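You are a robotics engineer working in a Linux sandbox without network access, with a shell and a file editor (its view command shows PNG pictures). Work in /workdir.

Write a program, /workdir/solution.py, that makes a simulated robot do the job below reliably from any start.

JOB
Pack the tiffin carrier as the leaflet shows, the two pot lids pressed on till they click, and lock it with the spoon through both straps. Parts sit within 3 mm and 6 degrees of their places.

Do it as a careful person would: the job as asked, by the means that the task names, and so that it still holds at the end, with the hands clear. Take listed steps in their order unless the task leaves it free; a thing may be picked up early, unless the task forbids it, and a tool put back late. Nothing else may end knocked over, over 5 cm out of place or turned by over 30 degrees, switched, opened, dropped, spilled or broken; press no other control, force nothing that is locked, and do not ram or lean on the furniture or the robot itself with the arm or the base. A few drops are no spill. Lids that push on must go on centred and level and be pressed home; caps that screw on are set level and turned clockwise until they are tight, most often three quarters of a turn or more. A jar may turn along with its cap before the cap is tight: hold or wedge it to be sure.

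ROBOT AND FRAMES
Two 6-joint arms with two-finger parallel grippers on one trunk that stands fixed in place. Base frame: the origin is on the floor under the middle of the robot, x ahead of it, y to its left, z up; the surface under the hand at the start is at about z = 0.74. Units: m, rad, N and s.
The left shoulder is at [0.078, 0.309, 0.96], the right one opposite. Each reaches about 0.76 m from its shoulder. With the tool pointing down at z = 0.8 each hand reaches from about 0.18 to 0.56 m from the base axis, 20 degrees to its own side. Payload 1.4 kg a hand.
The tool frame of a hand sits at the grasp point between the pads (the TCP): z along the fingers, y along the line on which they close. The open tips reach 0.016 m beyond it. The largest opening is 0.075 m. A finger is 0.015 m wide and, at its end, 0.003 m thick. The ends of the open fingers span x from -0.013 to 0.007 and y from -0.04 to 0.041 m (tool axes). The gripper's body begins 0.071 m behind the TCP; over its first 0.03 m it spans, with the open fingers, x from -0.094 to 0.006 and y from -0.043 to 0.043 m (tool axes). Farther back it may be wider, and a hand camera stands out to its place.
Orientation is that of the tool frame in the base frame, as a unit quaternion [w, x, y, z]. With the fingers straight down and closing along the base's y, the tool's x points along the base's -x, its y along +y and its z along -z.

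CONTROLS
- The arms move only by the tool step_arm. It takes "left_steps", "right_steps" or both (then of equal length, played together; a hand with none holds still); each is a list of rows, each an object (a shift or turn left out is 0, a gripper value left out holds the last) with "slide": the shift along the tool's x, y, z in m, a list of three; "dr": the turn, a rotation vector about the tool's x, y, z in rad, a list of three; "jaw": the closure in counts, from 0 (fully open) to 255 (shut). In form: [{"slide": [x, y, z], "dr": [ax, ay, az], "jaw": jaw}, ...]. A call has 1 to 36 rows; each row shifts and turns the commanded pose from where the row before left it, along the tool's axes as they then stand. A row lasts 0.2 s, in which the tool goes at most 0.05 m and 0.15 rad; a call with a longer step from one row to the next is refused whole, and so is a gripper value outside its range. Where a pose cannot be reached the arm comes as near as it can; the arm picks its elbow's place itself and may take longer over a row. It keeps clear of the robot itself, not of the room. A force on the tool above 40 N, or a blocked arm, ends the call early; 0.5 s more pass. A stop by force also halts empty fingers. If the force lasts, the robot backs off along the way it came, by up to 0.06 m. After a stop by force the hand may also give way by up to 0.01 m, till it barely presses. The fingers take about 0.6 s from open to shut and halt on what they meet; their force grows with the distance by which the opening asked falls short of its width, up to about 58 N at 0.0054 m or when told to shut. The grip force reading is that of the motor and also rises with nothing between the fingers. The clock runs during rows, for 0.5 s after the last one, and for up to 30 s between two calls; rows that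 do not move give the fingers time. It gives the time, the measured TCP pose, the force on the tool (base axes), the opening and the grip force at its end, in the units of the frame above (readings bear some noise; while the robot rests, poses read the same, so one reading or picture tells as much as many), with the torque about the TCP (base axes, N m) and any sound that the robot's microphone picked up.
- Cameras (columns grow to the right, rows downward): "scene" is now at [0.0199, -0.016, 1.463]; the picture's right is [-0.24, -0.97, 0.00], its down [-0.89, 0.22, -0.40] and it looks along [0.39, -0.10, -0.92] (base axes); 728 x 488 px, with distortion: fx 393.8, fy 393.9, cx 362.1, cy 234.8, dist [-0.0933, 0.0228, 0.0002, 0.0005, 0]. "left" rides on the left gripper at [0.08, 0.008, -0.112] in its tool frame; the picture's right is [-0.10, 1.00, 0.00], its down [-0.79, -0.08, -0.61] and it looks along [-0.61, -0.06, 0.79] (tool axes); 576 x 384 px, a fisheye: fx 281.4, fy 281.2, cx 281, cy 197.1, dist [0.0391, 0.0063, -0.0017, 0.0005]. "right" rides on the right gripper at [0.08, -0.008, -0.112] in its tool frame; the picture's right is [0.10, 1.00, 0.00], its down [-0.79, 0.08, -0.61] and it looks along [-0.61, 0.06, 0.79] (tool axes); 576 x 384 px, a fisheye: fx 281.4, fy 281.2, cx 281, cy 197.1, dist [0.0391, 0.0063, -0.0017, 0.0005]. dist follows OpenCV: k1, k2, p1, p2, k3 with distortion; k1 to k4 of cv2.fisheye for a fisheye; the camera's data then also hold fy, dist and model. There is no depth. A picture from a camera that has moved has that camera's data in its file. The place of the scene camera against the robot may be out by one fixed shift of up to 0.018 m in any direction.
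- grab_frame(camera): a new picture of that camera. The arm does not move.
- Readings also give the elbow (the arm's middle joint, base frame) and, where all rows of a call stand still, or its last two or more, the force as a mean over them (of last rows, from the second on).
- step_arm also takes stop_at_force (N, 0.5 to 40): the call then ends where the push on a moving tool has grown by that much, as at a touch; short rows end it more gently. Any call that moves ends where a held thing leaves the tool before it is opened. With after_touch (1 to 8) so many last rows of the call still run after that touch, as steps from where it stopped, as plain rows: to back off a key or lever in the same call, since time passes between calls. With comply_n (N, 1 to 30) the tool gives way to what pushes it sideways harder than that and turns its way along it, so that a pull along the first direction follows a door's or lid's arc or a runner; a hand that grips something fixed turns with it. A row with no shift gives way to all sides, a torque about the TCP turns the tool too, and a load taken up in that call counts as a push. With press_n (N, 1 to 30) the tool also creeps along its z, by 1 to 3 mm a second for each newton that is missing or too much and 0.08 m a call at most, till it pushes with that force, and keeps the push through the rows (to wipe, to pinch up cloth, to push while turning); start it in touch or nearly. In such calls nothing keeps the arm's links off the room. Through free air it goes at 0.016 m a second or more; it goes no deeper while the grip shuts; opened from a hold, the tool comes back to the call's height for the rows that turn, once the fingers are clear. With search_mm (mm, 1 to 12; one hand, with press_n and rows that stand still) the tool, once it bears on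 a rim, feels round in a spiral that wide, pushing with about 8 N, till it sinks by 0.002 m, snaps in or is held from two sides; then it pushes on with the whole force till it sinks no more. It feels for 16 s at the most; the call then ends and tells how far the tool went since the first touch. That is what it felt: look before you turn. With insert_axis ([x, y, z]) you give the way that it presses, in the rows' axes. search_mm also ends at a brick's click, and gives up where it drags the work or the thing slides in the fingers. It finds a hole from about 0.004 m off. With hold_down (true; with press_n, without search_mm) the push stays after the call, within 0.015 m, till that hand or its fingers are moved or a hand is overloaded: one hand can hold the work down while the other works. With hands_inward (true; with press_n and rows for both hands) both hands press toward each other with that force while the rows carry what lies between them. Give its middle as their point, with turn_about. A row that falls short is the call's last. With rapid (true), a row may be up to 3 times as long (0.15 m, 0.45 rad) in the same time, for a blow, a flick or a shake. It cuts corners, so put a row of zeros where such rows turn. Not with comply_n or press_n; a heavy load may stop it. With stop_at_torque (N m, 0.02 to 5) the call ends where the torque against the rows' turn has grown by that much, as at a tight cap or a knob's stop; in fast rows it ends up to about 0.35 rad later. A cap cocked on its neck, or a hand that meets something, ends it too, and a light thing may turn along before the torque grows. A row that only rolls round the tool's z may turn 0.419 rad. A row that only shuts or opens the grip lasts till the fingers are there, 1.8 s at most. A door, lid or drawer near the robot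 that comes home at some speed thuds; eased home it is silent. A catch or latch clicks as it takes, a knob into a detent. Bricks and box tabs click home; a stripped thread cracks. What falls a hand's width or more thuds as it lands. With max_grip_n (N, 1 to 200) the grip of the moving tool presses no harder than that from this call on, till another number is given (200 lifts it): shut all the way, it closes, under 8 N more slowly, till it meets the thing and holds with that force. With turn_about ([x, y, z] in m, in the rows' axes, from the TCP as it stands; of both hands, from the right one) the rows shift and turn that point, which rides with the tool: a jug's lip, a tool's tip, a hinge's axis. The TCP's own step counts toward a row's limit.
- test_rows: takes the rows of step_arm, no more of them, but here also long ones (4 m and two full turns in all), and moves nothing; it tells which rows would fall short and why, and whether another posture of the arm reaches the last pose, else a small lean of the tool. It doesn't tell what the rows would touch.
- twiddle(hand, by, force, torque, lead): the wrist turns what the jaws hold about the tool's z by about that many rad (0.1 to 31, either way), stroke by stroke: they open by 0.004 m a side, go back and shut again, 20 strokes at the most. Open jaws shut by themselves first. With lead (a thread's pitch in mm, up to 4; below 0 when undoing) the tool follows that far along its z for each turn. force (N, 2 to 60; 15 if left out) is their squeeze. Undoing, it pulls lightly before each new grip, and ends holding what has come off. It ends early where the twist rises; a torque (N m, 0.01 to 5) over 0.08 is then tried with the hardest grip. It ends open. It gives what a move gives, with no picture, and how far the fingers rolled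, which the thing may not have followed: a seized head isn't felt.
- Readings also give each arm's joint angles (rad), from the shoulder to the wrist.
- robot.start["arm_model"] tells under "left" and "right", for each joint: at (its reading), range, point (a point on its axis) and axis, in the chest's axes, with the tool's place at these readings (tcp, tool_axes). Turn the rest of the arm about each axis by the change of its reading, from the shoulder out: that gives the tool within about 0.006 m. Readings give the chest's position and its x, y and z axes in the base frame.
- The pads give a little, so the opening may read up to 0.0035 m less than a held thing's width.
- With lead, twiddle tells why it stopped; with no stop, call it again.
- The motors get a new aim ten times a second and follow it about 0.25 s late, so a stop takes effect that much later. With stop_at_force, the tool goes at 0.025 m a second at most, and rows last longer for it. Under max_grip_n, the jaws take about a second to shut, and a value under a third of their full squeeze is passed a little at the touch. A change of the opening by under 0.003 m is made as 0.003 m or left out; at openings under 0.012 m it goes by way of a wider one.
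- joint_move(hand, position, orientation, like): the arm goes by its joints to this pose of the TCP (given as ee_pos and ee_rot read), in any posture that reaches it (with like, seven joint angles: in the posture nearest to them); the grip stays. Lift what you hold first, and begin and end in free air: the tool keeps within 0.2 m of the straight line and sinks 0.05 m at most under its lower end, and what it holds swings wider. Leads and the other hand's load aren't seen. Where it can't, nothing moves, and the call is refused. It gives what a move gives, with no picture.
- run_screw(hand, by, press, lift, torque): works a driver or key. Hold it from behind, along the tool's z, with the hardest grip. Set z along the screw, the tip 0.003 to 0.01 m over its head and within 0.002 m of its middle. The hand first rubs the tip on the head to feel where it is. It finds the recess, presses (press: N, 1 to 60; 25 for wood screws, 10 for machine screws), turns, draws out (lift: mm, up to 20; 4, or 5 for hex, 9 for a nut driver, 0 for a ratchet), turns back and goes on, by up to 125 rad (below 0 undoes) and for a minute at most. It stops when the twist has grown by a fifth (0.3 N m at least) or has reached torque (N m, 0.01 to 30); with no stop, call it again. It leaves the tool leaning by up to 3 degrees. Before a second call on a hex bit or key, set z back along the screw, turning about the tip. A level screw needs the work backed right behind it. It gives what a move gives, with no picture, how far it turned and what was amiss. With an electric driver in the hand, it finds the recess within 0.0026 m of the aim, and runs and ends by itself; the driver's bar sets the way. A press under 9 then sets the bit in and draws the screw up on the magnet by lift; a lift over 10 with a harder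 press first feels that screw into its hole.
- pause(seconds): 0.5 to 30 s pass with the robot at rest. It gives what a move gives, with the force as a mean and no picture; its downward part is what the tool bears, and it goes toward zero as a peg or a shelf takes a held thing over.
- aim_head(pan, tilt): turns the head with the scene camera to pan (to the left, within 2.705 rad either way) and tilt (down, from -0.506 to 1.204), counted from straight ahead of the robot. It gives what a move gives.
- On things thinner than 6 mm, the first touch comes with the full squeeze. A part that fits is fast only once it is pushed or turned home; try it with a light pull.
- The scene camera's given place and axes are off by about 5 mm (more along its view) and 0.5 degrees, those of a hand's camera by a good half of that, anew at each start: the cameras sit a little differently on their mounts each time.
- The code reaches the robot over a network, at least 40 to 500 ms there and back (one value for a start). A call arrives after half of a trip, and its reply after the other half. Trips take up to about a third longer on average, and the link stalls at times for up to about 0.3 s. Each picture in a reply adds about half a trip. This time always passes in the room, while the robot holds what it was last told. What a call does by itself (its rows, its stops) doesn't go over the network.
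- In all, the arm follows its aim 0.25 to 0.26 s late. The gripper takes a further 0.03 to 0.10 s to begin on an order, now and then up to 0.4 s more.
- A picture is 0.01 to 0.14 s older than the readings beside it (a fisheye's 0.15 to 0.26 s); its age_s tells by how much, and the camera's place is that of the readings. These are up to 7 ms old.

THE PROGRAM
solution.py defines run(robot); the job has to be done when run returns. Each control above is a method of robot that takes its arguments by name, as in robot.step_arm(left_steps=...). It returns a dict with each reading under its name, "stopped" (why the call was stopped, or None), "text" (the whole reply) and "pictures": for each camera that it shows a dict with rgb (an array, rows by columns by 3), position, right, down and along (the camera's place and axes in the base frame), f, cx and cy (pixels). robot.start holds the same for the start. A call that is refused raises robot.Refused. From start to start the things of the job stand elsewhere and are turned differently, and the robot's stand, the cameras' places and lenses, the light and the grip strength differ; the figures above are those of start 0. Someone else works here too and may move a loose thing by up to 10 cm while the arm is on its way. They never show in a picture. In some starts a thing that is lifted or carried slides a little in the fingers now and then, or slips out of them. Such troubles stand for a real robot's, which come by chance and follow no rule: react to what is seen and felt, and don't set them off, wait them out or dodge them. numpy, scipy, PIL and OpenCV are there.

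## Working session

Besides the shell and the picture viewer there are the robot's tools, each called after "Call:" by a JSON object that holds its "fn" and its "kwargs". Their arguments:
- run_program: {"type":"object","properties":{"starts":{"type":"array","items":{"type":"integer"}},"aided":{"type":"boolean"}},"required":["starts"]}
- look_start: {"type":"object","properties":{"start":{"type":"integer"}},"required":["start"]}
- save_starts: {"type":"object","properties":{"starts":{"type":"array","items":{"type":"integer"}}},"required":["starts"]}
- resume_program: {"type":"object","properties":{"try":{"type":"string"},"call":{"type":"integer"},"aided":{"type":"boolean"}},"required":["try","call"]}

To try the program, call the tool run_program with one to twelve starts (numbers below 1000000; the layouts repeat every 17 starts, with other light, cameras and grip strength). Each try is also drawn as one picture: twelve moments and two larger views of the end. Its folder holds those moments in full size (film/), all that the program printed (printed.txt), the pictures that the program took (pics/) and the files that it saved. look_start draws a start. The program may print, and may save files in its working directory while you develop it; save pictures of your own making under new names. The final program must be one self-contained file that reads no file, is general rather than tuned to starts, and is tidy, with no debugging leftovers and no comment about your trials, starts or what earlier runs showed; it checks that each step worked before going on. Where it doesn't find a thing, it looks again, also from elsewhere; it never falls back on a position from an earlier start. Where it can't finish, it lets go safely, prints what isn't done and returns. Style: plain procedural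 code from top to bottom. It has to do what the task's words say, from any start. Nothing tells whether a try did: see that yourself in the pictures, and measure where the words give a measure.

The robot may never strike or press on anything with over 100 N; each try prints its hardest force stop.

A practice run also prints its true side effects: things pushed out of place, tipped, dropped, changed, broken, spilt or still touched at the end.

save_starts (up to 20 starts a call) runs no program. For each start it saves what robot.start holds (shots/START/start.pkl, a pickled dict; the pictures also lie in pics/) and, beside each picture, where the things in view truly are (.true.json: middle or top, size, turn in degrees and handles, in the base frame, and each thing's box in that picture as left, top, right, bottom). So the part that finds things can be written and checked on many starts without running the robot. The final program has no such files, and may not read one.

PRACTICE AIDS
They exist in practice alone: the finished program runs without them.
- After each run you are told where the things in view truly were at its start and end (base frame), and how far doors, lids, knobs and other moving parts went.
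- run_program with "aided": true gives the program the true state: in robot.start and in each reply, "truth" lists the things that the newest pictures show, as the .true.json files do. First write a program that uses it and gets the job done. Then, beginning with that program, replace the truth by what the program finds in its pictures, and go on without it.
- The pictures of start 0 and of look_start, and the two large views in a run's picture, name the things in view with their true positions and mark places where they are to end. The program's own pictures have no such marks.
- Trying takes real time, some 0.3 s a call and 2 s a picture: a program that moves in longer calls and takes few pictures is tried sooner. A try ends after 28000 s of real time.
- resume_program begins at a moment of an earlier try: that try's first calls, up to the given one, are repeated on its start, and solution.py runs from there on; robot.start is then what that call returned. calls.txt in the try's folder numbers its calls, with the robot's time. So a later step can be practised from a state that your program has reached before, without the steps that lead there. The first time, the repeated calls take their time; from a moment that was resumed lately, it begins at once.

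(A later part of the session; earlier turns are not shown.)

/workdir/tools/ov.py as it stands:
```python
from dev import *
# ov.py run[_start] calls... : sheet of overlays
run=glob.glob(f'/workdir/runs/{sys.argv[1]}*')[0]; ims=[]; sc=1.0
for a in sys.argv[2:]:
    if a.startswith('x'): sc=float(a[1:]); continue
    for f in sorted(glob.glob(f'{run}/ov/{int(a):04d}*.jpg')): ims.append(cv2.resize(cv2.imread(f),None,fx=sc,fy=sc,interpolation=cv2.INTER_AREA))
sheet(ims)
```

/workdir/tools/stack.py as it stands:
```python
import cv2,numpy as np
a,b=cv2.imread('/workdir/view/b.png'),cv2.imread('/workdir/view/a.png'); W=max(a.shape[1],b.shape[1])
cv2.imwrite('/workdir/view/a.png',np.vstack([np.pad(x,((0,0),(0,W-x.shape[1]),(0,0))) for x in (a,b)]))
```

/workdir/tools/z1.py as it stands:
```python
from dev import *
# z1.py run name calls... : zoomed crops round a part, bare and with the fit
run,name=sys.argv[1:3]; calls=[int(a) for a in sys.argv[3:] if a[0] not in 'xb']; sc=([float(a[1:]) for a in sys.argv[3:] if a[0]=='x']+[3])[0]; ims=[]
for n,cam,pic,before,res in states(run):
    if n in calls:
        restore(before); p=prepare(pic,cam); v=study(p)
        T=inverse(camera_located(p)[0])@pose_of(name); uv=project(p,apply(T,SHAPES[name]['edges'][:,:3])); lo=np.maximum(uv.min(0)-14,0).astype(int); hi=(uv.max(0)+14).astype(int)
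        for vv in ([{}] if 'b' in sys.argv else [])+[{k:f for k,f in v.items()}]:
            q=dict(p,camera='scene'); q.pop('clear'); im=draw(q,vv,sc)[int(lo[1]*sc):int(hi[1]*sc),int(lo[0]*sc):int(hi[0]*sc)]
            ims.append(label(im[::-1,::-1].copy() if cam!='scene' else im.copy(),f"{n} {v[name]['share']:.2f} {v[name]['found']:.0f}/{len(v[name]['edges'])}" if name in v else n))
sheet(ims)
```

```bash
cd /workdir && sed -n '179,314p' runs/017_start32/trace.txt | cut -c1-175
```

```text
===== red lid right 2.2 lean 16 [ 2.5  0.  18.7] red pot [ 387.4 -143.8]
   m[567] t=981 r rows 25 miss [13 -11 2 1 -0 7] bias [-4 -4 6 -2 0 -3] w 53.8 F [0.0 0.5 0.6]
   p[568] right frae:0.89/4
   m[569] t=985 r rows 12 miss [12 -7 2 4 -0 3] bias [-6 -1 4 -2 1 -5] w 53.8 F [0.2 0.6 1.1]
   p[570] right frae:0.90/2
   m[571] t=988 r rows 12 miss [12 -8 1 1 -0 3] bias [-8 1 3 -4 1 -6] w 53.8 F [0.2 0.3 1.5]
   p[572] right frae:0.90/1 redd!:0.45/1
   m[573] t=990 r rows 3 miss [9 -1 2 -4 -0 3] bias [-10 4 3 -4 1 -6] w 44.8 F [0.2 1.0 1.3]
   p[574] right frae:0.90/0 redd:0.63/6
   m[575] t=993 r rows 7 miss [6 -0 1 -1 -1 2] bias [-10 4 3 -4 1 -6] w 44.8 F [-0.2 -0.8 -1.8]
   m[576] t=997 r rows 17 miss [7 3 -3 5 -0 9] bias [-9 4 3 -4 1 -6] w 44.8 F [-0.1 -0.7 -2.9]
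   p[577] right frae:0.88/0 redd:1.00/1
  in hand [ 2.5  0.  -2.   2.3 -4.8 -0.6] 0.0448
   m[579] t=1013 r rows 47 miss [-1 9 -8 0 -3 3] bias [-9 2 3 -5 1 -5] w 44.8 F [-1.6 -3.0 -0.4]
   p[580] right empr:0.83/1 frae:0.90/1 redd:1.00/1 gret!:0.13/0 redt:0.68/7
  arrive[580] red lid @red p 0,66: [-0.6 -5.1 0.4 0.7 0.4 0.0] +-[0.6 0.7 1.0 1.2 0.9]
   m[581] t=1015 r rows 3 miss [5 0 -1 1 4 -4] bias [-7 -0 6 -5 2 -6] w 44.8 F [-0.4 0.4 -0.6]
   p[582] right empr:0.89/3 frae:0.95/1 redd:1.00/0 redt!:0.47/1 gret!:0.04/0
   m[583] t=1017 r rows 3 miss [2 0 1 0 -1 3] bias [-9 -0 5 -5 -1 -3] w 44.8 F [-1.4 0.8 -1.0]
   p[584] right empr:0.94/0 frae:0.92/0 redd:1.00/0 redt!:0.79/0 gret!:0.02/0
  aligned[584] red lid @red p 0,66: [-0.5 -0.6 -0.9 -0.1 0.2 -0.0] +-[0.6 0.7 1.0 1.1 0.9]
   m[585] t=1020 r rows 10 miss [-0 6 -3 -1 -1 0] bias [-10 -0 5 -4 -1 -5] w 44.8 F [0.2 -0.6 0.6]
   p[586] right empr:0.92/1 frae:0.92/1 redd:1.00/1 gret!:0.00/8
  arrive[586] red lid @red p 0,29: [-0.2 0.5 -1.4 0.2 0.2 0.0] +-[0.4 0.3 0.9 1.1 0.9]
  aligned[586] red lid @red p 0,29: [-0.2 0.5 -1.4 0.2 0.2 0.0] +-[0.4 0.3 0.9 1.1 0.9]
 == checkpoint red_lid_hover at call 586
   m[587] t=1021 r rows 3 miss [1 -18 -10 15 11 -1] bias [-9 -2 5 -4 -0 -4] w 44.8 F [-3.4 -2.5 4.0]
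   p[588] right empr:0.91/4 frae:0.92/4 redd:1.00/0 gret!:0.19/6
  down[588] red lid @red p 0,17: [-0.5 1.4 8.3 0.9 0.2 0.0] +-[0.3 0.3 0.9 1.0 0.8]
   m[589] t=1023 r rows 3 miss [-1 -16 -19 25 11 -4] bias [-8 -2 5 -4 -0 -4] w 44.8 F [-2.4 -1.7 5.8]
   p[590] right empr:0.96/2 frae:0.88/5 redd:1.00/0 gret!:0.19/7
  down[590] red lid @red p 0,17: [-0.5 1.7 8.7 1.4 0.2 0.0] +-[0.3 0.3 0.9 1.0 0.8]
   m[591] t=1025 r rows 6 miss [3 -0 0 3 -5 0] bias [-7 -2 5 -3 -0 -4] w 44.8 F [1.1 -0.9 6.3]
   p[592] right empr:0.97/7 frae:0.88/4 redd:1.00/0 gret!:0.18/8
  press 6[592] red lid @red p 0,17: [-0.3 1.7 9.3 1.8 0.2 0.0] +-[0.3 0.3 0.9 1.0 0.8]
   m[593] t=1028 r rows 6 miss [0 2 -2 7 -5 -2] bias [-7 -2 4 -3 -0 -3] w 44.8 F [-0.3 -2.3 9.8]
   p[594] right empr:0.94/3 frae:0.88/0 redd:1.00/1 gret!:0.22/7
  press 12[594] red lid @red p 0,17: [0.3 1.5 9.4 2.3 -0.2 -0.0] +-[0.4 0.3 0.9 1.0 0.8]
   m[595] t=1030 r rows 6 miss [-0 6 -3 4 -4 -7] bias [-6 -2 4 -3 -0 -3] w 44.8 F [-1.1 -0.8 15.0]
   p[596] right empr:0.97/5 frae:0.96/1 redd:1.00/0 gret!:0.14/6
  press 18[596] red lid @red p 0,17: [-0.0 1.6 8.5 2.5 -0.6 -0.0] +-[0.4 0.3 0.9 1.0 0.8]
   m[597] t=1032 r rows 6 miss [-1 15 4 -6 -8 -7] bias [-6 -2 4 -3 -0 -3] w 45.1 F [1.0 0.2 20.1]
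   SLIP red lid 15 28 [-1.7  0.1  6.5  0.5  3.1 -0.5]
   p[598] right empr:0.94/4 frae:0.92/2 redd:0.80/0 gret!:0.10/0
  press 24[598] red lid @red p 0,17: [-0.3 2.6 8.7 4.6 -2.3 -0.1] +-[0.4 0.3 1.0 1.3 1.3]
   m[599] t=1034 r rows 6 miss [0 15 5 -1 -3 -1] bias [-5 -1 3 -2 -0 -3] w 45.1 F [0.9 -1.3 25.1]
   p[600] right empr:0.92/26 frae:1.00/5 redd:0.75/0 gret!:0.11/0
  press 30[600] red lid @red p 0,17: [-0.5 2.4 7.4 4.0 -2.8 -0.1] +-[0.4 0.3 1.0 1.1 1.1]
   m[601] t=1036 r rows 6 miss [1 -14 -7 -3 18 1] bias [-5 -1 3 -2 -0 -2] w 45.1 F [-2.0 -2.0 1.9]
   m[602] t=1038 r rows 3 miss [1 -15 -7 -5 14 1] bias [-5 -1 3 -2 -0 -2] w 54.0 F [0.0 -0.4 0.5]
   m[603] t=1040 r rows 8 miss [-0 2 -3 3 2 1] bias [-5 -1 3 -2 -0 -2] w 54.0 F [-0.7 -0.5 -1.4]
   p[604] right empr:0.97/1 frae:0.88/0 redd:0.97/3 gret!:0.00/7
  left[604] red lid @red p 0,17: [-0.5 2.4 7.9 3.1 -2.5 -0.1] +-[0.3 0.4 1.0 1.0 0.9]
   m[605] t=1043 r rows 9 miss [1 3 -6 2 -1 0] bias [-4 -2 4 -3 -0 -2] w 54.0 F [0.6 -0.3 -1.4]
   p[606] right empr:0.98/1 frae:0.96/0 redd:0.72/2 gret!:0.00/5
  left[606] red lid @red p 0,17: [-0.5 2.5 7.9 2.9 -2.6 -0.1] +-[0.3 0.4 0.9 0.8 0.8]
 == checkpoint errand at call 606
   p[607] scene empr:0.86/0 frae:0.91/2 gret!:0.22/0
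===== green lid right 1.4 lean 0 [ 0.  0. 19.] green pot [ 353.4 -106.9]
   m[609] t=1056 r rows 46 miss [8 -10 9 -1 -1 -1] bias [-4 -3 5 -3 -0 -2] w 54.0 F [-0.5 0.2 2.0]
   p[610] right gred:0.65/9
   m[611] t=1059 r rows 10 miss [5 -6 4 5 2 4] bias [-6 0 2 -3 0 -1] w 54.0 F [0.1 0.0 0.6]
   p[612] right 
   m[613] t=1062 r rows 11 miss [6 1 1 1 2 4] bias [-7 2 1 -4 -0 -3] w 54.0 F [0.3 0.9 1.4]
   p[614] right gred!:0.35/2
Mishap with the green lid: the green lid is not between the fingers.
   m[615] t=1066 r rows 14 miss [2 4 1 1 -0 2] bias [-9 2 0 -4 -1 -4] w 54.0 F [0.8 -0.8 -1.4]
   m[616] t=1071 r rows 20 miss [3 -1 3 3 4 -0] bias [-9 0 0 -4 -1 -4] w 75.0 F [0.6 0.0 -0.6]
   p[617] scene empr:0.89/0 frae:0.91/1 redd!:0.25/2 redt!:0.42/1 gret:0.79/0
 == checkpoint errand at call 617
   p[618] scene empr:0.89/0 frae:0.86/0 redd!:0.25/2 gret:0.79/0 redt!:0.50/1
===== green lid right 1.4 lean 8 [ 1.3  0.  18.9] green pot [ 353.5 -106.8]
   m[619] t=1078 r rows 20 miss [1 1 3 -2 -5 -1] bias [-9 1 -1 -5 -2 -4] w 54.9 F [-0.5 -0.5 1.3]
   p[620] right frae:1.00/3
   m[621] t=1081 r rows 10 miss [-1 -1 1 -1 -3 -0] bias [-8 0 -2 -4 -0 -3] w 54.9 F [-0.8 -0.2 1.7]
   p[622] right gred!:0.53/3
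Mishap with the green lid: the green lid is not where it was.
   m[623] t=1084 r rows 12 miss [2 -1 3 0 -0 3] bias [-7 1 -2 -3 1 -3] w 54.9 F [-0.9 -0.3 -1.4]
   m[624] t=1089 r rows 19 miss [-3 -2 -4 8 9 -2] bias [-8 1 -3 -3 1 -4] w 75.0 F [0.4 0.2 -0.5]
   p[625] scene empr:0.90/0 frae:0.86/0 redd!:0.25/1 gret:0.84/0 redt!:0.50/1
 == checkpoint errand at call 625
   p[626] scene empr:0.89/0 frae:0.84/0 redd!:0.25/2 gret:0.80/0 redt!:0.50/0
===== green lid right 1.4 lean 0 [ 0.  0. 19.] green pot [ 353.5 -106.8]
   m[627] t=1096 r rows 20 miss [1 -4 3 -5 -15 2] bias [-6 2 -1 -5 -2 -3] w 54.9 F [0.5 -0.3 1.3]
   p[628] right 
   m[629] t=1099 r rows 10 miss [3 -0 3 -5 -2 4] bias [-6 3 -2 -3 1 -3] w 54.9 F [0.2 0.0 0.8]
   p[630] right 
   m[631] t=1102 r rows 10 miss [0 -0 1 1 -3 -4] bias [-5 3 -3 -1 1 -4] w 54.9 F [0.6 0.0 2.0]
   p[632] right gred!:0.42/1
   m[633] t=1104 r rows 3 miss [-1 2 2 -1 -2 -3] bias [-5 3 -3 -2 2 -3] w 44.5 F [-0.2 0.4 1.6]
   p[634] right gred:0.62/1
   m[635] t=1106 r rows 7 miss [3 2 -3 6 -2 2] bias [-5 3 -3 -2 2 -3] w 44.5 F [-0.8 -0.6 -1.5]
   m[636] t=1110 r rows 14 miss [6 -5 4 3 0 4] bias [-4 2 -3 -1 2 -3] w 44.5 F [-0.8 -0.9 -1.8]
   p[637] right gred:1.00/0
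  in hand [ 2.4 -0.  -1.3 -0.3  0.1 -0.2] 0.0445
   m[639] t=1121 r rows 44 miss [2 5 -7 2 -4 0] bias [-6 4 -4 -2 2 -4] w 44.5 F [-2.9 -0.9 -1.1]
   p[640] right empr:1.00/2 frae:0.97/0 gred:0.97/0 gret!:0.15/0 redd!:0.00/0
  arrive[640] green lid @green 0,66: [-1.7 -3.1 0.0 -0.6 0.3 -0.0] +-[0.8 0.5 1.0 1.0 1.2]
   m[641] t=1122 r rows 3 miss [1 -0 -1 -1 -1 -2] bias [-6 2 -2 -3 3 -3] w 44.5 F [-0.9 -0.4 -0.5]
   p[642] right empr:0.98/1 frae:0.97/0 gred:0.96/0 redd!:0.00/0 gret!:0.22/0
  aligned[642] green lid @green 0,66: [-0.2 -0.2 -0.4 -0.1 0.1 -0.0] +-[0.8 0.5 0.9 1.0 1.2]
   m[643] t=1126 r rows 11 miss [3 2 3 -7 2 2] bias [-6 2 -1 -2 3 -2] w 44.5 F [-0.4 1.3 1.8]
   p[644] right empr:0.95/1 frae:0.97/0 gred!:0.47/0 redd!:0.00/0 redt!:0.05/0
  arrive[644] green lid @green 0,29: [-0.8 0.2 -1.2 0.2 0.1 0.0] +-[0.7 0.6 1.0 1.1 1.3]
  aligned[644] green lid @green 0,29: [-0.8 0.2 -1.2 0.2 0.1 0.0] +-[0.7 0.6 1.0 1.1 1.3]
 == checkpoint green_lid_hover at call 644
   m[645] t=1127 r rows 3 miss [2 -8 -3 4 2 -1] bias [-6 1 -2 -0 2 -2] w 44.5 F [-1.9 -1.0 2.4]
   p[646] right empr:0.97/1 frae:0.97/0 gred!:0.43/0 redd!:0.00/5 redt!:0.14/4
  down[646] green lid @green 0,17: [-0.2 0.4 2.2 -0.0 -1.6 0.0] +-[0.9 0.7 1.2 1.2 1.4]
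   m[647] t=1129 r rows 3 miss [1 -6 -10 11 -2 -4] bias [-5 1 -2 -0 2 -2] w 44.5 F [-1.5 -2.6 3.6]
   p[648] right empr:1.00/1 frae:0.97/0 gred!:0.45/0 redd!:0.00/1 redt!:0.18/3
  down[648] green lid @green 0,17: [-0.5 0.3 2.2 -0.2 -1.9 0.0] +-[1.0 0.9 1.3 1.3 1.5]
   m[649] t=1131 r rows 6 miss [-0 1 -0 -1 3 0] bias [-5 1 -2 -0 2 -2] w 44.5 F [-0.1 -1.4 4.3]
   p[650] right empr:0.97/2 frae:0.97/1 gred!:0.49/0 redd!:0.00/1 redt!:0.32/5
  press 6[650] green lid @green 0,17: [-0.4 0.3 2.4 -0.1 -1.9 0.0] +-[1.1 1.0 1.4 1.4 1.6]
   m[651] t=1133 r rows 6 miss [2 7 -4 3 4 0] bias [-4 1 -2 -0 2 -1] w 44.5 F [-1.2 -1.0 9.1]
   p[652] right empr:1.00/1 frae:0.98/0 gred!:0.46/0 redd!:0.00/1 redt!:0.21/1
  press 12[652] green lid @green 0,17: [-0.1 0.5 1.3 -0.2 -2.3 0.0] +-[1.2 1.1 1.4 1.5 1.7]
   m[653] t=1136 r rows 6 miss [-0 3 -0 0 2 -0] bias [-4 1 -2 -0 2 -1] w 44.5 F [-0.4 -0.5 16.7]
   p[654] right empr:1.00/1 frae:0.97/0 gred!:0.48/0 redd!:0.00/1 redt!:0.18/1
  press 18[654] green lid @green 0,17: [-0.1 0.6 0.9 -0.1 -2.4 0.0] +-[1.3 1.3 1.5 1.6 1.7]
   m[655] t=1138 r rows 6 miss [1 4 2 -3 4 -0] bias [-4 1 -2 -0 1 -1] w 44.8 F [-0.2 -0.9 21.7] heard: snap
   p[656] right empr:0.97/2 frae:1.00/0 gret!:0.00/0 redd!:0.00/1 gred!:0.40/3 redt!:0.17/2
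  press 24[656] green lid @green 0,17: [0.3 0.8 -0.7 -0.0 -2.6 0.0] +-[1.4 1.3 1.6 1.7 1.8]
   m[657] t=1140 r rows 6 miss [3 20 7 -8 8 0] bias [-3 1 -1 -0 1 -1] w 44.8 F [0.0 -0.5 24.8]
   p[658] right empr:0.97/2 frae:0.95/0 gret!:0.00/0 redd!:0.15/1 redt!:0.14/1
  press 30[658] green lid @green 0,17: [1.4 1.0 -9.0 0.1 -3.6 -0.0] +-[1.5 1.4 1.7 1.7 1.9]
   m[659] t=1142 r rows 6 miss [-0 -4 -5 9 -7 0] bias [-3 1 -1 -0 1 -1] w 44.8 F [-1.1 -1.2 1.0]
   m[660] t=1144 r rows 3 miss [-0 -6 -4 7 -7 0] bias [-3 1 -1 -0 1 -1] w 53.8 F [1.6 0.3 1.1]
   m[661] t=1146 r rows 8 miss [0 9 -10 10 -2 0] bias [-3 1 -1 -0 1 -1] w 53.8 F [0.3 0.2 -2.0]
   p[662] right empr:0.95/1 frae:0.97/0 gret!:0.00/0 redd!:0.00/0 gred!:0.50/11 redt!:0.14/3
  left[662] green lid @green 0,17: [1.6 1.1 -9.6 0.1 -3.7 -0.0] +-[1.5 1.5 1.5 1.2 1.2]
   m[663] t=1149 r rows 9 miss [2 3 -9 4 -0 1] bias [-3 -2 1 -3 1 -1] w 53.8 F [-1.7 -1.8 -1.6]
   p[664] right empr:1.00/1 frae:0.99/0 redd!:0.00/4 gret!:0.00/0 redt!:0.22/2 gred!:0.40/8
  left[664] green lid @green 0,17: [1.6 1.1 -9.6 0.1 -3.7 -0.0] +-[1.5 1.5 1.5 1.2 1.2]
 == checkpoint errand at call 664
```

```bash
cd /workdir/tools && python ov.py 017 516 580 586 590 606 640 x1.0
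```

```text
(no output)
```

View /workdir/view/a.png

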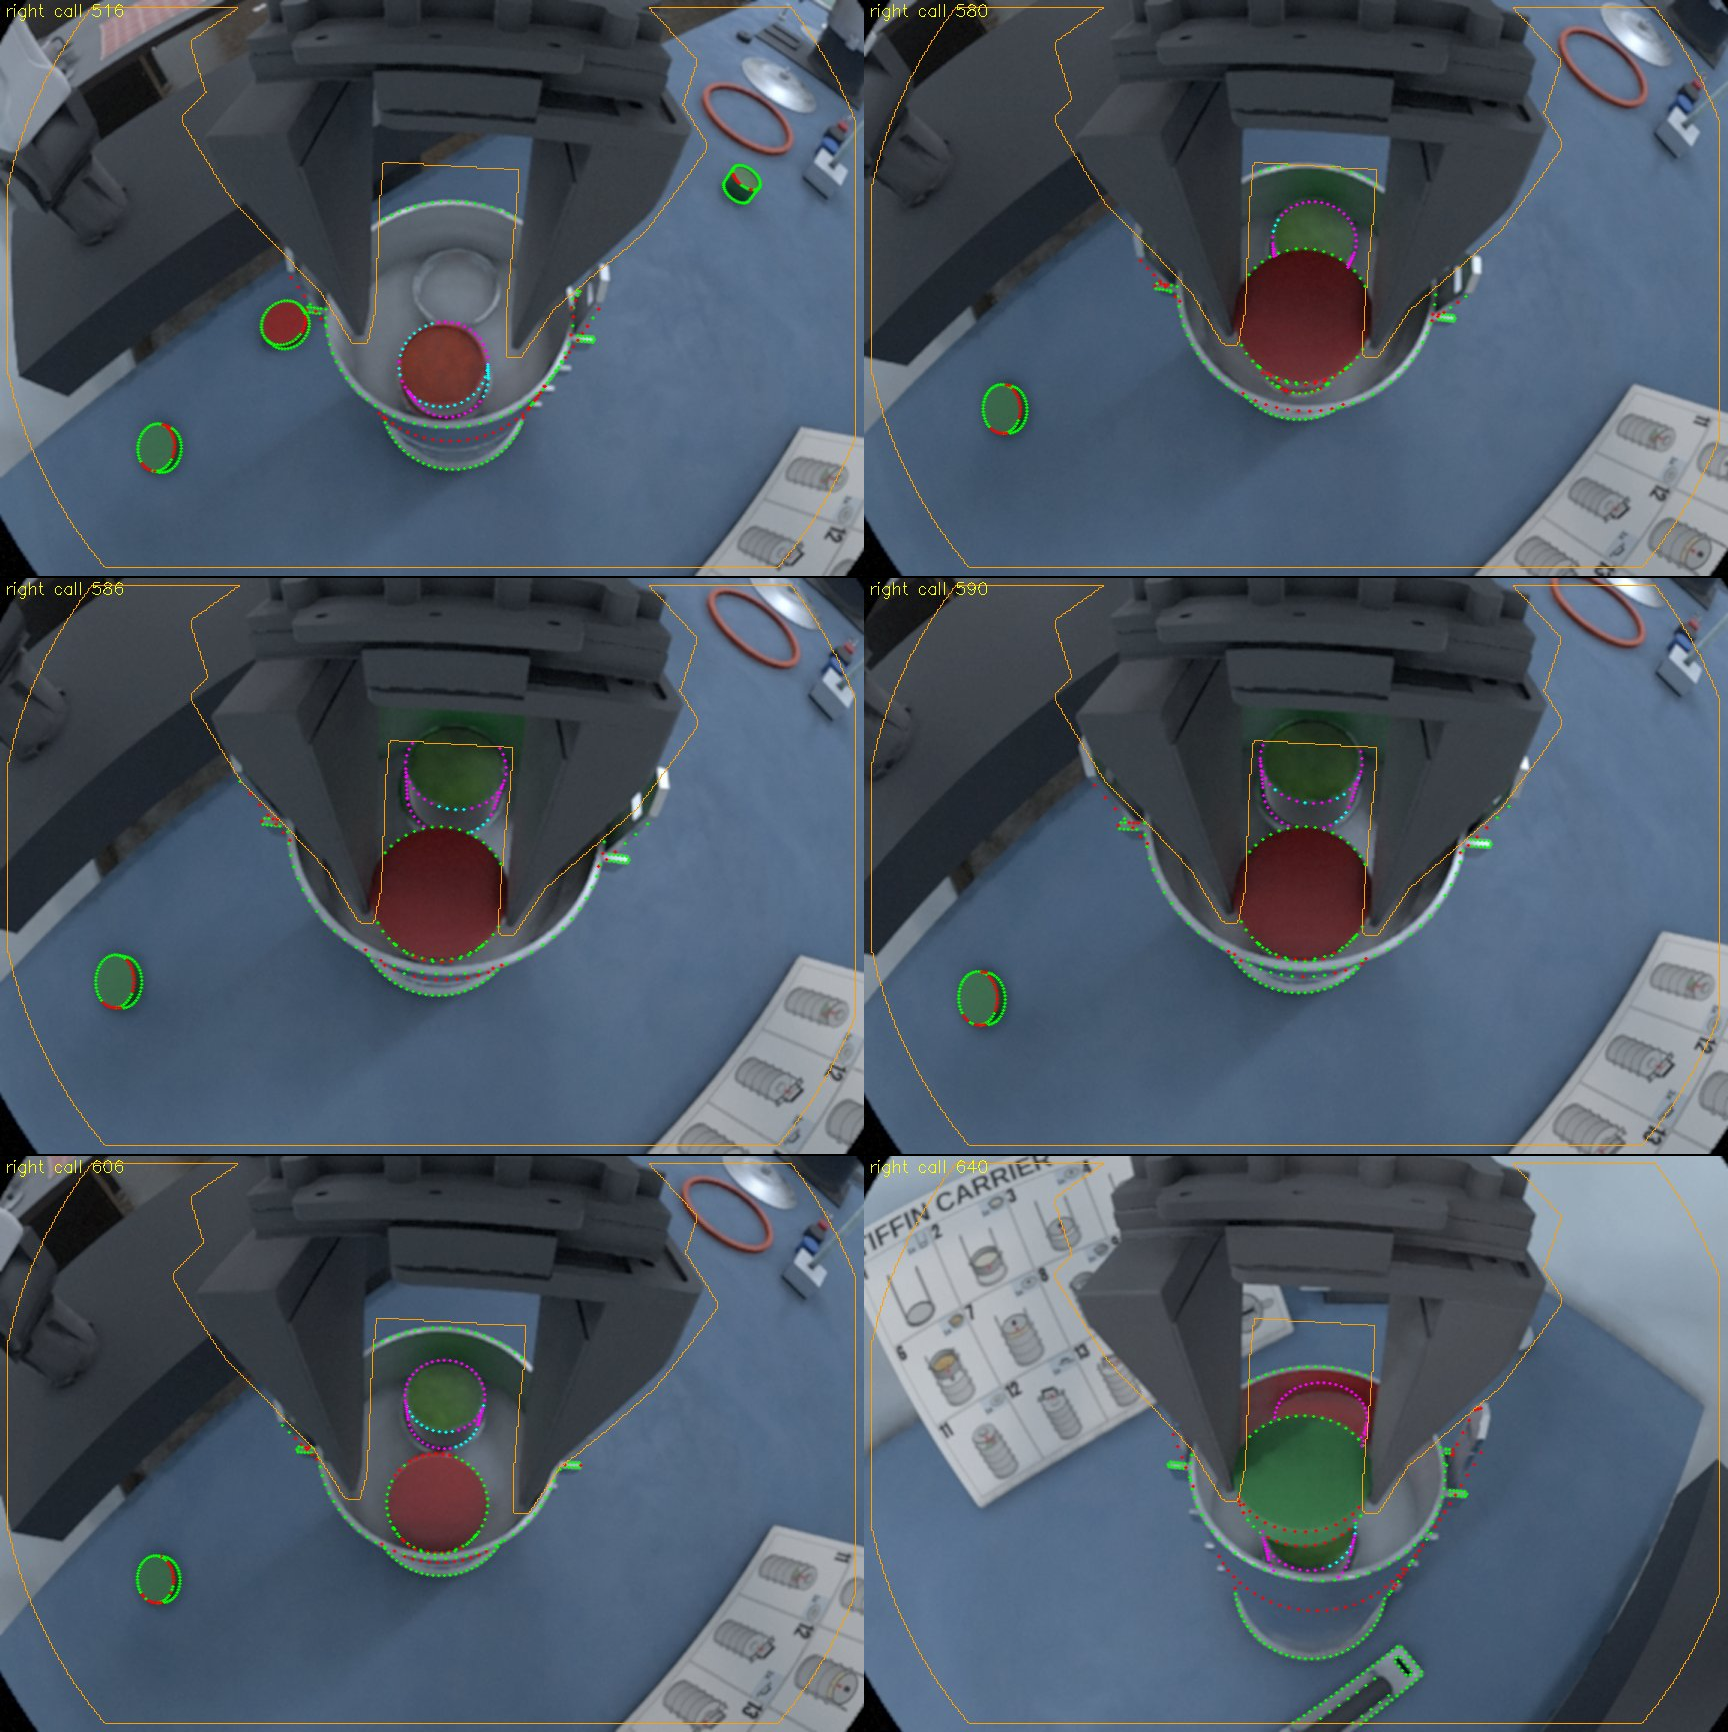

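```bash
cd /workdir && sed -n '316,470p' runs/017_start32/trace.txt | cut -c1-150 | grep -v "^  aligned" | sed 's/bias \[[^]]*\] //'
```

```text
===== top lid right 0.1 lean 16 [-2.5  0.  27.2] empty tier [ 370.5 -125.8]
   m[666] t=1156 r rows 25 miss [6 -5 16 -10 1 3] w 49.8 F [-2.5 2.8 -0.1]
   p[667] right 
   m[668] t=1158 r rows 8 miss [5 -4 15 -9 1 1] w 49.8 F [0.7 -0.5 0.9]
   p[669] right 
   m[670] t=1161 r rows 8 miss [3 -5 11 -1 1 2] w 49.8 F [0.4 -0.4 2.9]
   p[671] right 
   m[672] t=1162 r rows 3 miss [3 -1 1 10 -5 2] w 49.8 F [2.1 -1.1 1.3]
   m[673] t=1164 r rows 3 miss [3 -1 2 6 -2 1] w 49.8 F [1.4 0.3 1.7]
   m[674] t=1165 r rows 3 miss [2 -2 4 4 -6 0] w 49.8 F [1.8 -1.3 2.7]
   p[675] right 
   m[676] t=1166 r rows 3 miss [2 -2 2 4 -4 2] w 38.6 F [0.1 0.6 1.0]
   p[677] right topd:1.00/1
   m[678] t=1169 r rows 6 miss [1 -1 6 -8 -2 4] w 38.6 F [-0.1 0.2 -1.4]
   m[679] t=1171 r rows 10 miss [3 6 -4 2 1 2] w 38.6 F [-0.3 -0.7 -2.7]
   p[680] right topd:0.97/0
  in hand [2.  0.  1.  0.3 0.1 0.2] 0.0386
   m[681] t=1178 r rows 27 miss [2 5 -7 -7 3 4] w 38.6 F [4.6 1.0 1.4]
   p[682] right topd:0.95/0 empr:0.92/4 frae!:0.47/0 redd!:0.17/0 redt!:0.39/1 gret!:0.00/1 gred!:0.15/4
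  arrive[682] top lid @frame 0,240: [-4.0 -0.4 -0.4 0.0 0.3 0.0] +-[0.3 0.2 0.4 0.2 0.2]
   m[683] t=1181 r rows 11 miss [0 -0 1 -7 1 -0] w 38.6 F [2.5 1.4 0.5]
   p[684] right topd:1.00/0 empr:0.88/2 frae:0.92/1 gret!:0.00/0 gred!:0.12/3
  arrive[684] top lid @frame 0,204: [-1.4 -0.2 0.6 0.1 -0.0 -0.0] +-[0.3 0.2 0.3 0.2 0.2]
   m[685] t=1185 r rows 13 miss [5 -1 -1 -2 6 9] w 38.6 F [2.7 2.4 0.2]
   p[686] right empr:0.81/1 topd:0.95/0 frae!:0.36/0
  arrive[686] top lid @empty 0,55: [-1.3 0.0 0.3 0.3 0.2 0.0] +-[0.3 0.1 0.5 0.2 0.2]
   m[687] t=1187 r rows 3 miss [1 1 -0 5 -0 1] w 38.6 F [-0.7 0.6 -1.4]
   m[688] t=1188 r rows 3 miss [2 1 -1 -4 2 1] w 38.6 F [-0.4 -1.2 -1.6]
   m[689] t=1189 r rows 3 miss [1 0 0 -0 -2 3] w 38.6 F [0.0 -1.0 -0.9]
   m[690] t=1190 r rows 3 miss [0 0 -1 1 -5 -0] w 38.6 F [-1.9 -0.5 -2.0]
   p[691] right topd:0.89/0 empr:0.78/0 frae!:0.51/1
 == checkpoint top_lid_hover at call 691
   m[692] t=1192 r rows 3 miss [0 -0 -9 4 -2 -3] w 38.6 F [1.7 0.2 2.4]
   p[693] right empr:0.76/0 topd:0.94/0 frae!:0.39/1
  down[693] top lid @empty 0,44: [-1.4 0.2 1.0 0.2 0.1 0.0] +-[0.2 0.1 0.3 0.2 0.2]
   m[694] t=1194 r rows 3 miss [1 -2 -6 -1 2 -2] w 50.7 F [2.5 -0.2 2.6]
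   m[695] t=1196 r rows 8 miss [1 2 -3 2 0 0] w 50.7 F [0.4 -0.5 -2.1]
   p[696] right empr:0.60/1 topd:0.94/2 frae!:0.40/0
  left[696] top lid @empty 0,44: [-1.1 -0.8 1.1 0.5 0.1 0.0] +-[0.3 0.1 0.4 0.2 0.2]
   m[697] t=1199 r rows 9 miss [3 3 -3 3 -0 1] w 50.7 F [-2.9 -1.3 -1.1]
   p[698] right topd:0.95/1 empr!:0.50/0
  left[698] top lid @empty 0,44: [-1.0 -0.8 1.3 0.6 0.1 0.0] +-[0.2 0.1 0.3 0.2 0.2]
 == checkpoint errand at call 698
   p[699] scene empr!:0.42/0 topd:0.91/0 frae:0.94/4
===== handle right 0.5 lean 20 [-2.5  1.8 47.5] frame [ 369.5 -127.8]
   m[700] t=1204 r rows 19 miss [7 4 -4 -6 2 4] w 29.7 F [0.9 -0.8 1.4]
   p[701] right frae:0.93/2
   m[702] t=1207 r rows 9 miss [2 3 -4 1 0 2] w 29.7 F [-0.1 0.5 1.1]
   p[703] right hane:0.65/9 frae:0.94/2
   m[704] t=1210 r rows 10 miss [3 -0 -2 1 6 2] w 29.7 F [0.4 0.1 2.4]
   p[705] right frae:0.94/0
   m[706] t=1212 r rows 3 miss [4 -1 1 -3 9 3] w 14.8 F [-0.2 1.3 2.8]
   p[707] right frae:0.95/0 hane:0.72/0
   m[708] t=1214 r rows 6 miss [3 1 -4 7 -1 1] w 14.8 F [0.4 0.0 -1.4]
   m[709] t=1217 r rows 13 miss [-1 2 1 -1 -1 1] w 14.8 F [0.1 0.2 -2.2]
   p[710] right frae:0.94/1 hane:0.64/0
  in hand [-1.   0.7  0.2  0.7  0.3 -0.1] 0.0148
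   m[711] t=1224 r rows 28 miss [5 5 -6 2 -1 4] w 14.8 F [-2.3 -1.1 -1.7]
   p[712] right topd:0.95/1 hane!:0.24/1
  arrive[712] handle @frame 0,245: [-1.9 -2.7 0.6 0.1 0.2 0.2] +-[0.7 0.6 1.1 0.5 0.8]
   m[713] t=1226 r rows 3 miss [2 -0 -0 -0 -2 -1] w 14.8 F [0.5 1.4 -1.0]
   p[714] right topd:0.95/0 hane!:0.22/2
   m[715] t=1228 r rows 8 miss [1 6 -8 6 -3 2] w 14.8 F [2.2 2.1 0.0]
   p[716] right topd:0.95/0 hane!:0.21/1
  arrive[716] handle @frame 0,231: [-0.6 -1.0 -0.3 -0.2 -0.3 0.0] +-[0.9 0.9 1.3 0.9 1.1]
   m[717] t=1230 r rows 3 miss [-0 -0 2 -2 -2 -0] w 14.8 F [0.8 0.9 -0.5]
   p[718] right topd:0.92/0 hane!:0.14/1
   m[719] t=1232 r rows 7 miss [2 1 -3 2 -1 1] w 14.8 F [2.2 1.5 1.2]
   p[720] right topd:0.98/0 hane!:0.21/1
  arrive[720] handle @frame 0,220: [-0.2 -0.2 0.6 -0.1 0.1 -0.0] +-[1.2 1.1 1.4 1.1 1.3]
 == checkpoint handle_hover at call 720
   m[721] t=1234 r rows 3 miss [3 -3 -3 1 0 1] w 14.8 F [1.4 1.4 1.6]
   p[722] right topd:0.92/2 hane!:0.33/0
  down[722] handle @frame 0,207: [-0.1 0.1 0.3 -0.1 -0.0 0.2] +-[1.3 1.2 1.5 1.2 1.4]
   m[723] t=1236 r rows 3 miss [3 -3 2 -6 0 0] w 30.0 F [0.2 0.4 0.1]
   m[724] t=1238 r rows 8 miss [1 0 2 1 -0 1] w 30.0 F [-2.5 -1.5 -1.4]
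   p[725] right topd:0.95/0 hane!:0.28/3
  left[725] handle @frame 0,207: [-0.8 0.4 -0.5 -0.0 0.2 0.2] +-[1.5 1.5 1.5 1.2 1.2]
   m[726] t=1241 r rows 10 miss [1 -5 11 -6 0 -1] w 30.0 F [-2.7 -1.4 -1.9]
   p[727] right topd:0.97/0 hane!:0.49/1
  left[727] handle @frame 0,207: [-0.8 0.4 -0.5 -0.0 0.2 0.2] +-[1.5 1.5 1.5 1.2 1.2]
 == checkpoint errand at call 727
   p[728] scene topd:0.92/1 frae:0.95/4 hane:0.93/4
===== spoon right 1.4 lean 25 [75.2 -1.1 10.1] table [330.  90.]
   m[729] t=1250 r rows 29 miss [4 -17 33 -25 -0 2] w 40.9 F [-4.2 2.1 0.4]
   p[730] right frae:0.86/3
   m[731] t=1253 r rows 8 miss [4 -12 32 -19 -1 0] w 40.9 F [0.6 1.4 1.3]
   p[732] right frae:0.86/1
   m[733] t=1254 r rows 3 miss [4 0 6 -8 0 -0] w 40.9 F [3.3 -1.0 0.2]
   p[734] right frae:0.81/1
   m[735] t=1257 r rows 7 miss [2 -14 36 -24 -1 1] w 40.9 F [-0.6 0.8 0.7]
   p[736] right frae:0.90/1
   m[737] t=1258 r rows 3 miss [3 -1 3 -6 2 1] w 40.9 F [0.3 -0.3 0.4]
   p[738] right frae:0.96/0
   m[739] t=1260 r rows 3 miss [2 -4 17 -23 3 3] w 25.8 F [3.4 -1.6 0.6]
   p[740] right spon:1.00/2 frae:0.88/0
   m[741] t=1262 r rows 6 miss [2 -5 11 -2 -0 1] w 25.8 F [2.1 -1.5 -0.4]
   m[742] t=1265 r rows 11 miss [1 -10 25 -7 -0 -1] w 25.8 F [0.3 0.2 -1.5]
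   p[743] right spon:1.00/0 frae:0.86/0
  in hand [ 1.5 -1.5  4.9 -0.9  1.6  0.4] 0.0258
   m[745] t=1280 r rows 57 miss [3 7 -15 9 0 0] w 25.8 F [1.7 1.4 -0.6]
   p[746] right spon:1.00/1
  arrive[746] spoon @table 330,60: [-1.8 -0.1 0.2 -0.3 -0.5 -0.2] +-[1.6 1.8 1.3 0.6 0.3]
 == checkpoint spoon_hover at call 746
   m[747] t=1282 r rows 4 miss [1 -23 -11 21 -1 2] w 25.5 F [-1.0 -2.1 12.0]
   p[748] right frae:0.93/0 spon:1.00/0
  down[748] spoon @table 330,0: [0.3 -1.0 10.4 -0.9 -0.8 -0.1] +-[1.2 1.2 0.8 0.6 0.2]
   m[749] t=1284 r rows 3 miss [2 -33 -12 49 -0 -0] w 25.5 F [-2.7 -5.5 12.4]
   p[750] right frae:0.93/1 spon:1.00/0
  down[750] spoon @table 330,0: [0.3 -1.5 9.5 -0.7 -1.5 0.3] +-[1.2 1.2 0.8 0.6 0.2]
   m[751] t=1286 r rows 6 miss [-0 7 -13 13 -2 0] w 25.5 F [0.4 1.0 -1.1]
   p[752] right frae:0.93/2 spon:1.00/0
   m[753] t=1288 r rows 3 miss [-1 -6 -2 9 -2 2] w 25.5 F [2.4 2.0 -1.8]
   p[754] right spon:1.00/0
Mishap with the spoon: the right hand was stopped: stopped in row 4 (right hand): the force on the tool passed its limit at 40 N (the readings are fro
   m[757] t=1293 r rows 11 miss [-3 2 5 -3 -1 -1] w 25.5 F [-0.7 0.3 -2.6]
   p[758] scene topd:0.85/0 hane:0.90/0
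   m[759] t=1298 r rows 13 miss [-1 2 4 -3 3 -2] w 25.5 F [-1.5 -3.8 0.6]
   p[760] right spon:1.00/1
  arrive[760] spoon @table 330,60: [1.2 1.6 -2.3 0.1 -0.5 -0.0] +-[1.6 2.1 1.4 0.6 0.3]
 == checkpoint spoon_hover at call 760
   m[761] t=1300 r rows 4 miss [-0 -27 1 10 2 -1] w 25.5 F [-2.9 -4.5 7.2]
   p[762] right spon:1.00/0
  down[762] spoon @table 330,0: [-0.7 1.0 10.4 -0.3 -1.6 -0.2] +-[1.6 2.1 1.4 0.6 0.3]
   m[763] t=1301 r rows 3 miss [0 -30 -1 23 6 0] w 25.5 F [-1.9 -5.0 8.8]
   p[764] right spon:1.00/0
  down[764] spoon @table 330,0: [-0.6 0.9 10.3 -0.4 -1.7 -0.2] +-[1.6 2.1 1.4 0.6 0.3]
   m[765] t=1303 r rows 6 miss [-0 4 -4 7 2 0] w 25.5 F [0.8 1.8 -1.8]
   p[766] right spon:1.00/0
   m[767] t=1305 r rows 3 miss [-2 -7 8 -4 -0 -3] w 25.5 F [0.8 -0.1 0.0]
   p[768] right spon:1.00/0
   m[769] t=1307 r rows 4 miss [0 -23 -7 8 2 2] w 25.5 F [-2.5 -5.8 6.7]
   p[770] right spon:1.00/0
  down[770] spoon @table 329,0: [-3.7 0.9 11.3 -0.9 -0.8 -0.0] +-[1.6 2.1 1.4 0.6 0.3]
   m[771] t=1308 r rows 3 miss [-1 -28 -2 13 3 -2] w 25.5 F [-2.6 -5.1 8.0]
   p[772] right spon:1.00/0
  down[772] spoon @table 329,0: [-3.8 0.5 11.2 -0.9 -0.9 0.4] +-[1.6 2.1 1.4 0.6 0.3]
   m[773] t=1311 r rows 6 miss [1 7 -6 7 4 0] w 25.5 F [-0.3 -0.4 -2.0]
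   p[774] right spon:1.00/0
   m[775] t=1312 r rows 3 miss [-2 -8 5 -5 1 -1] w 25.5 F [1.0 0.4 -0.5]
   p[776] right spon:1.00/0
```

```bash
cd /workdir/tools && python z1.py 017 "red pot" 514 516 580 b x4; cp ../view/a.png ../view/b.png;  python z1.py 017 "green pot" 563 565 606 640 b x4; python stack.py
```

```text
(no output)
```

View /workdir/view/a.png

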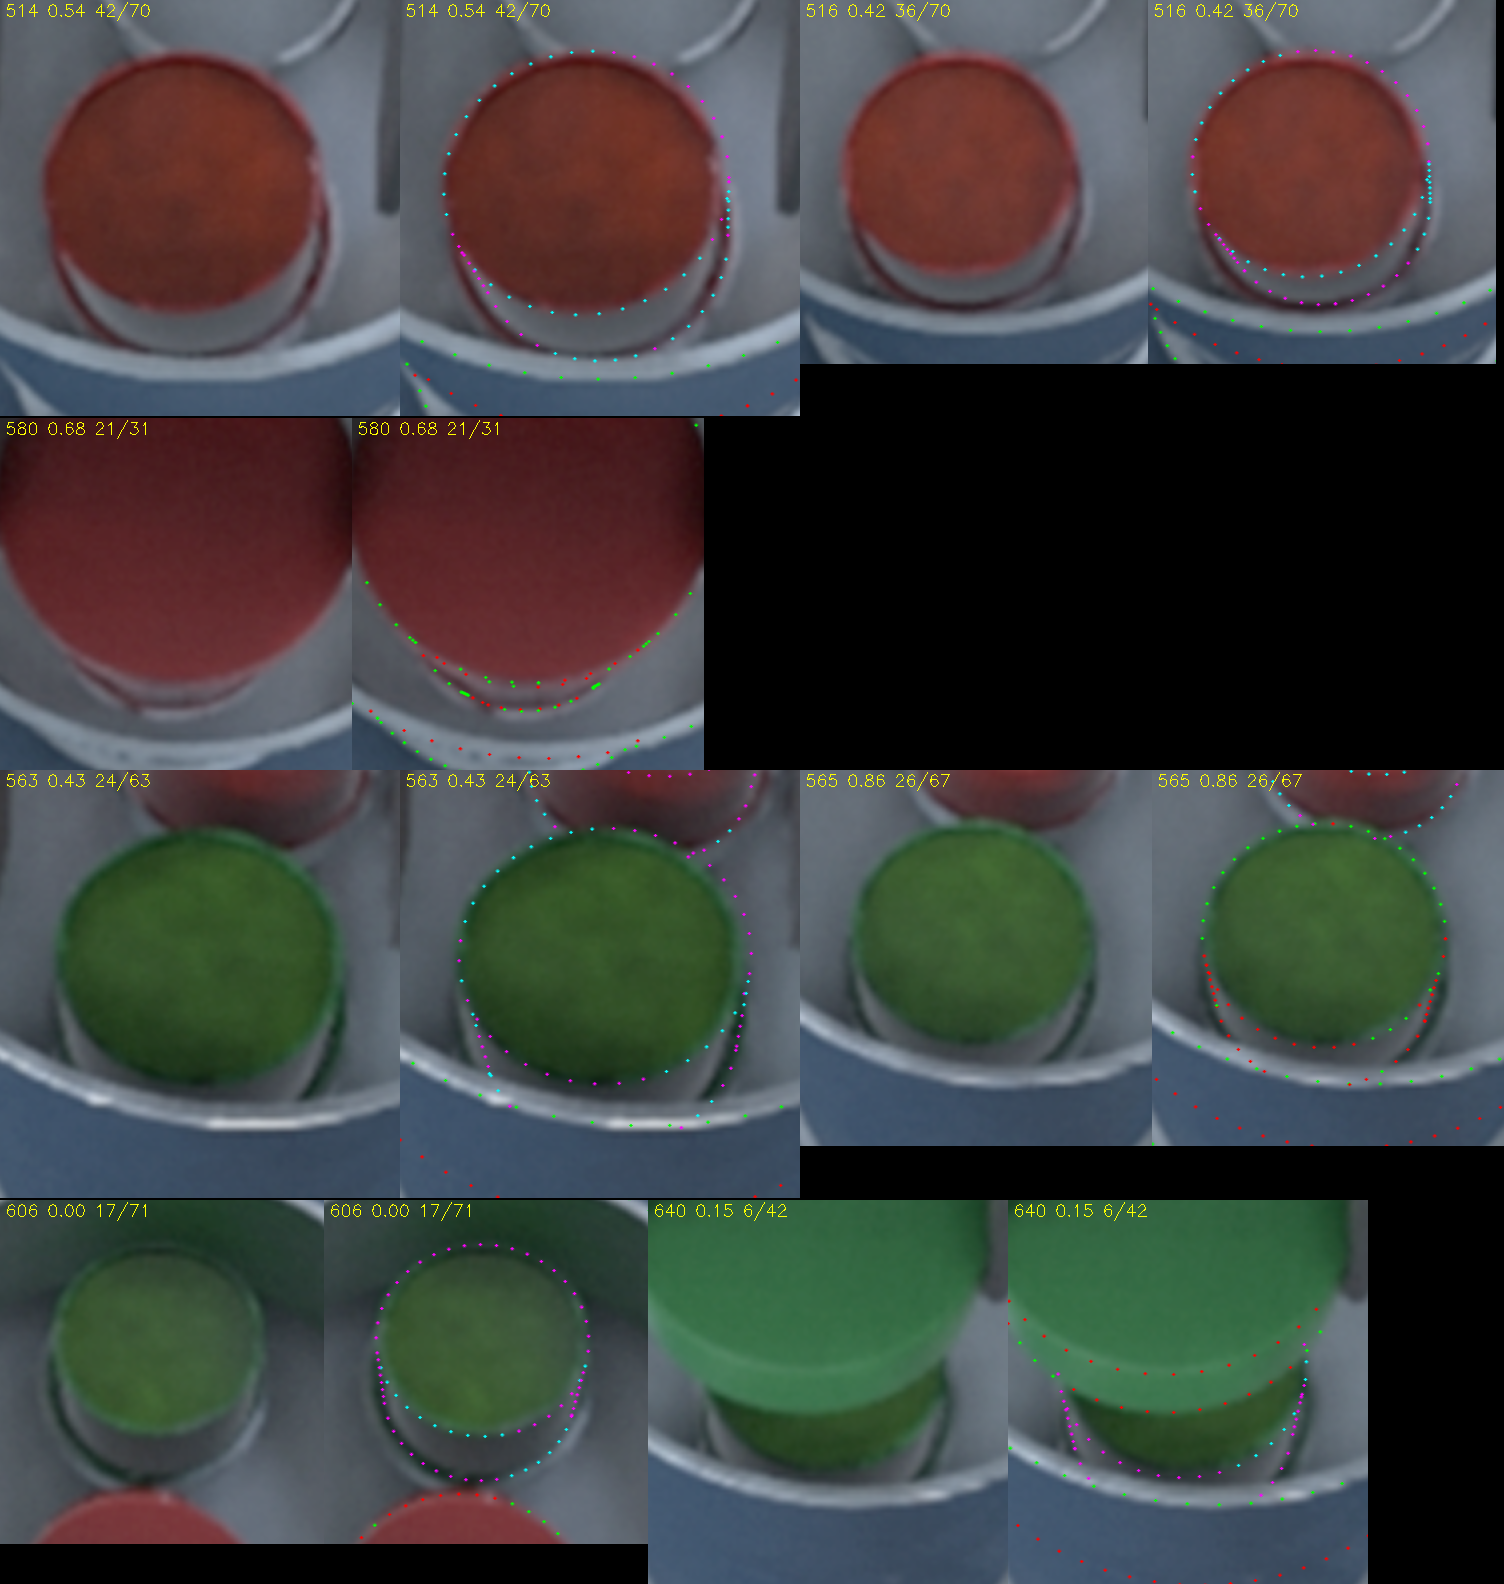

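```bash
cd /workdir/tools && python z1.py 017 "green lid" 610 614 622 644 b x2.5; cp ../view/a.png ../view/b.png;  python z1.py 017 "handle" 703 710 716 727 b x1.6; python stack.py
```

```text
(no output)
```

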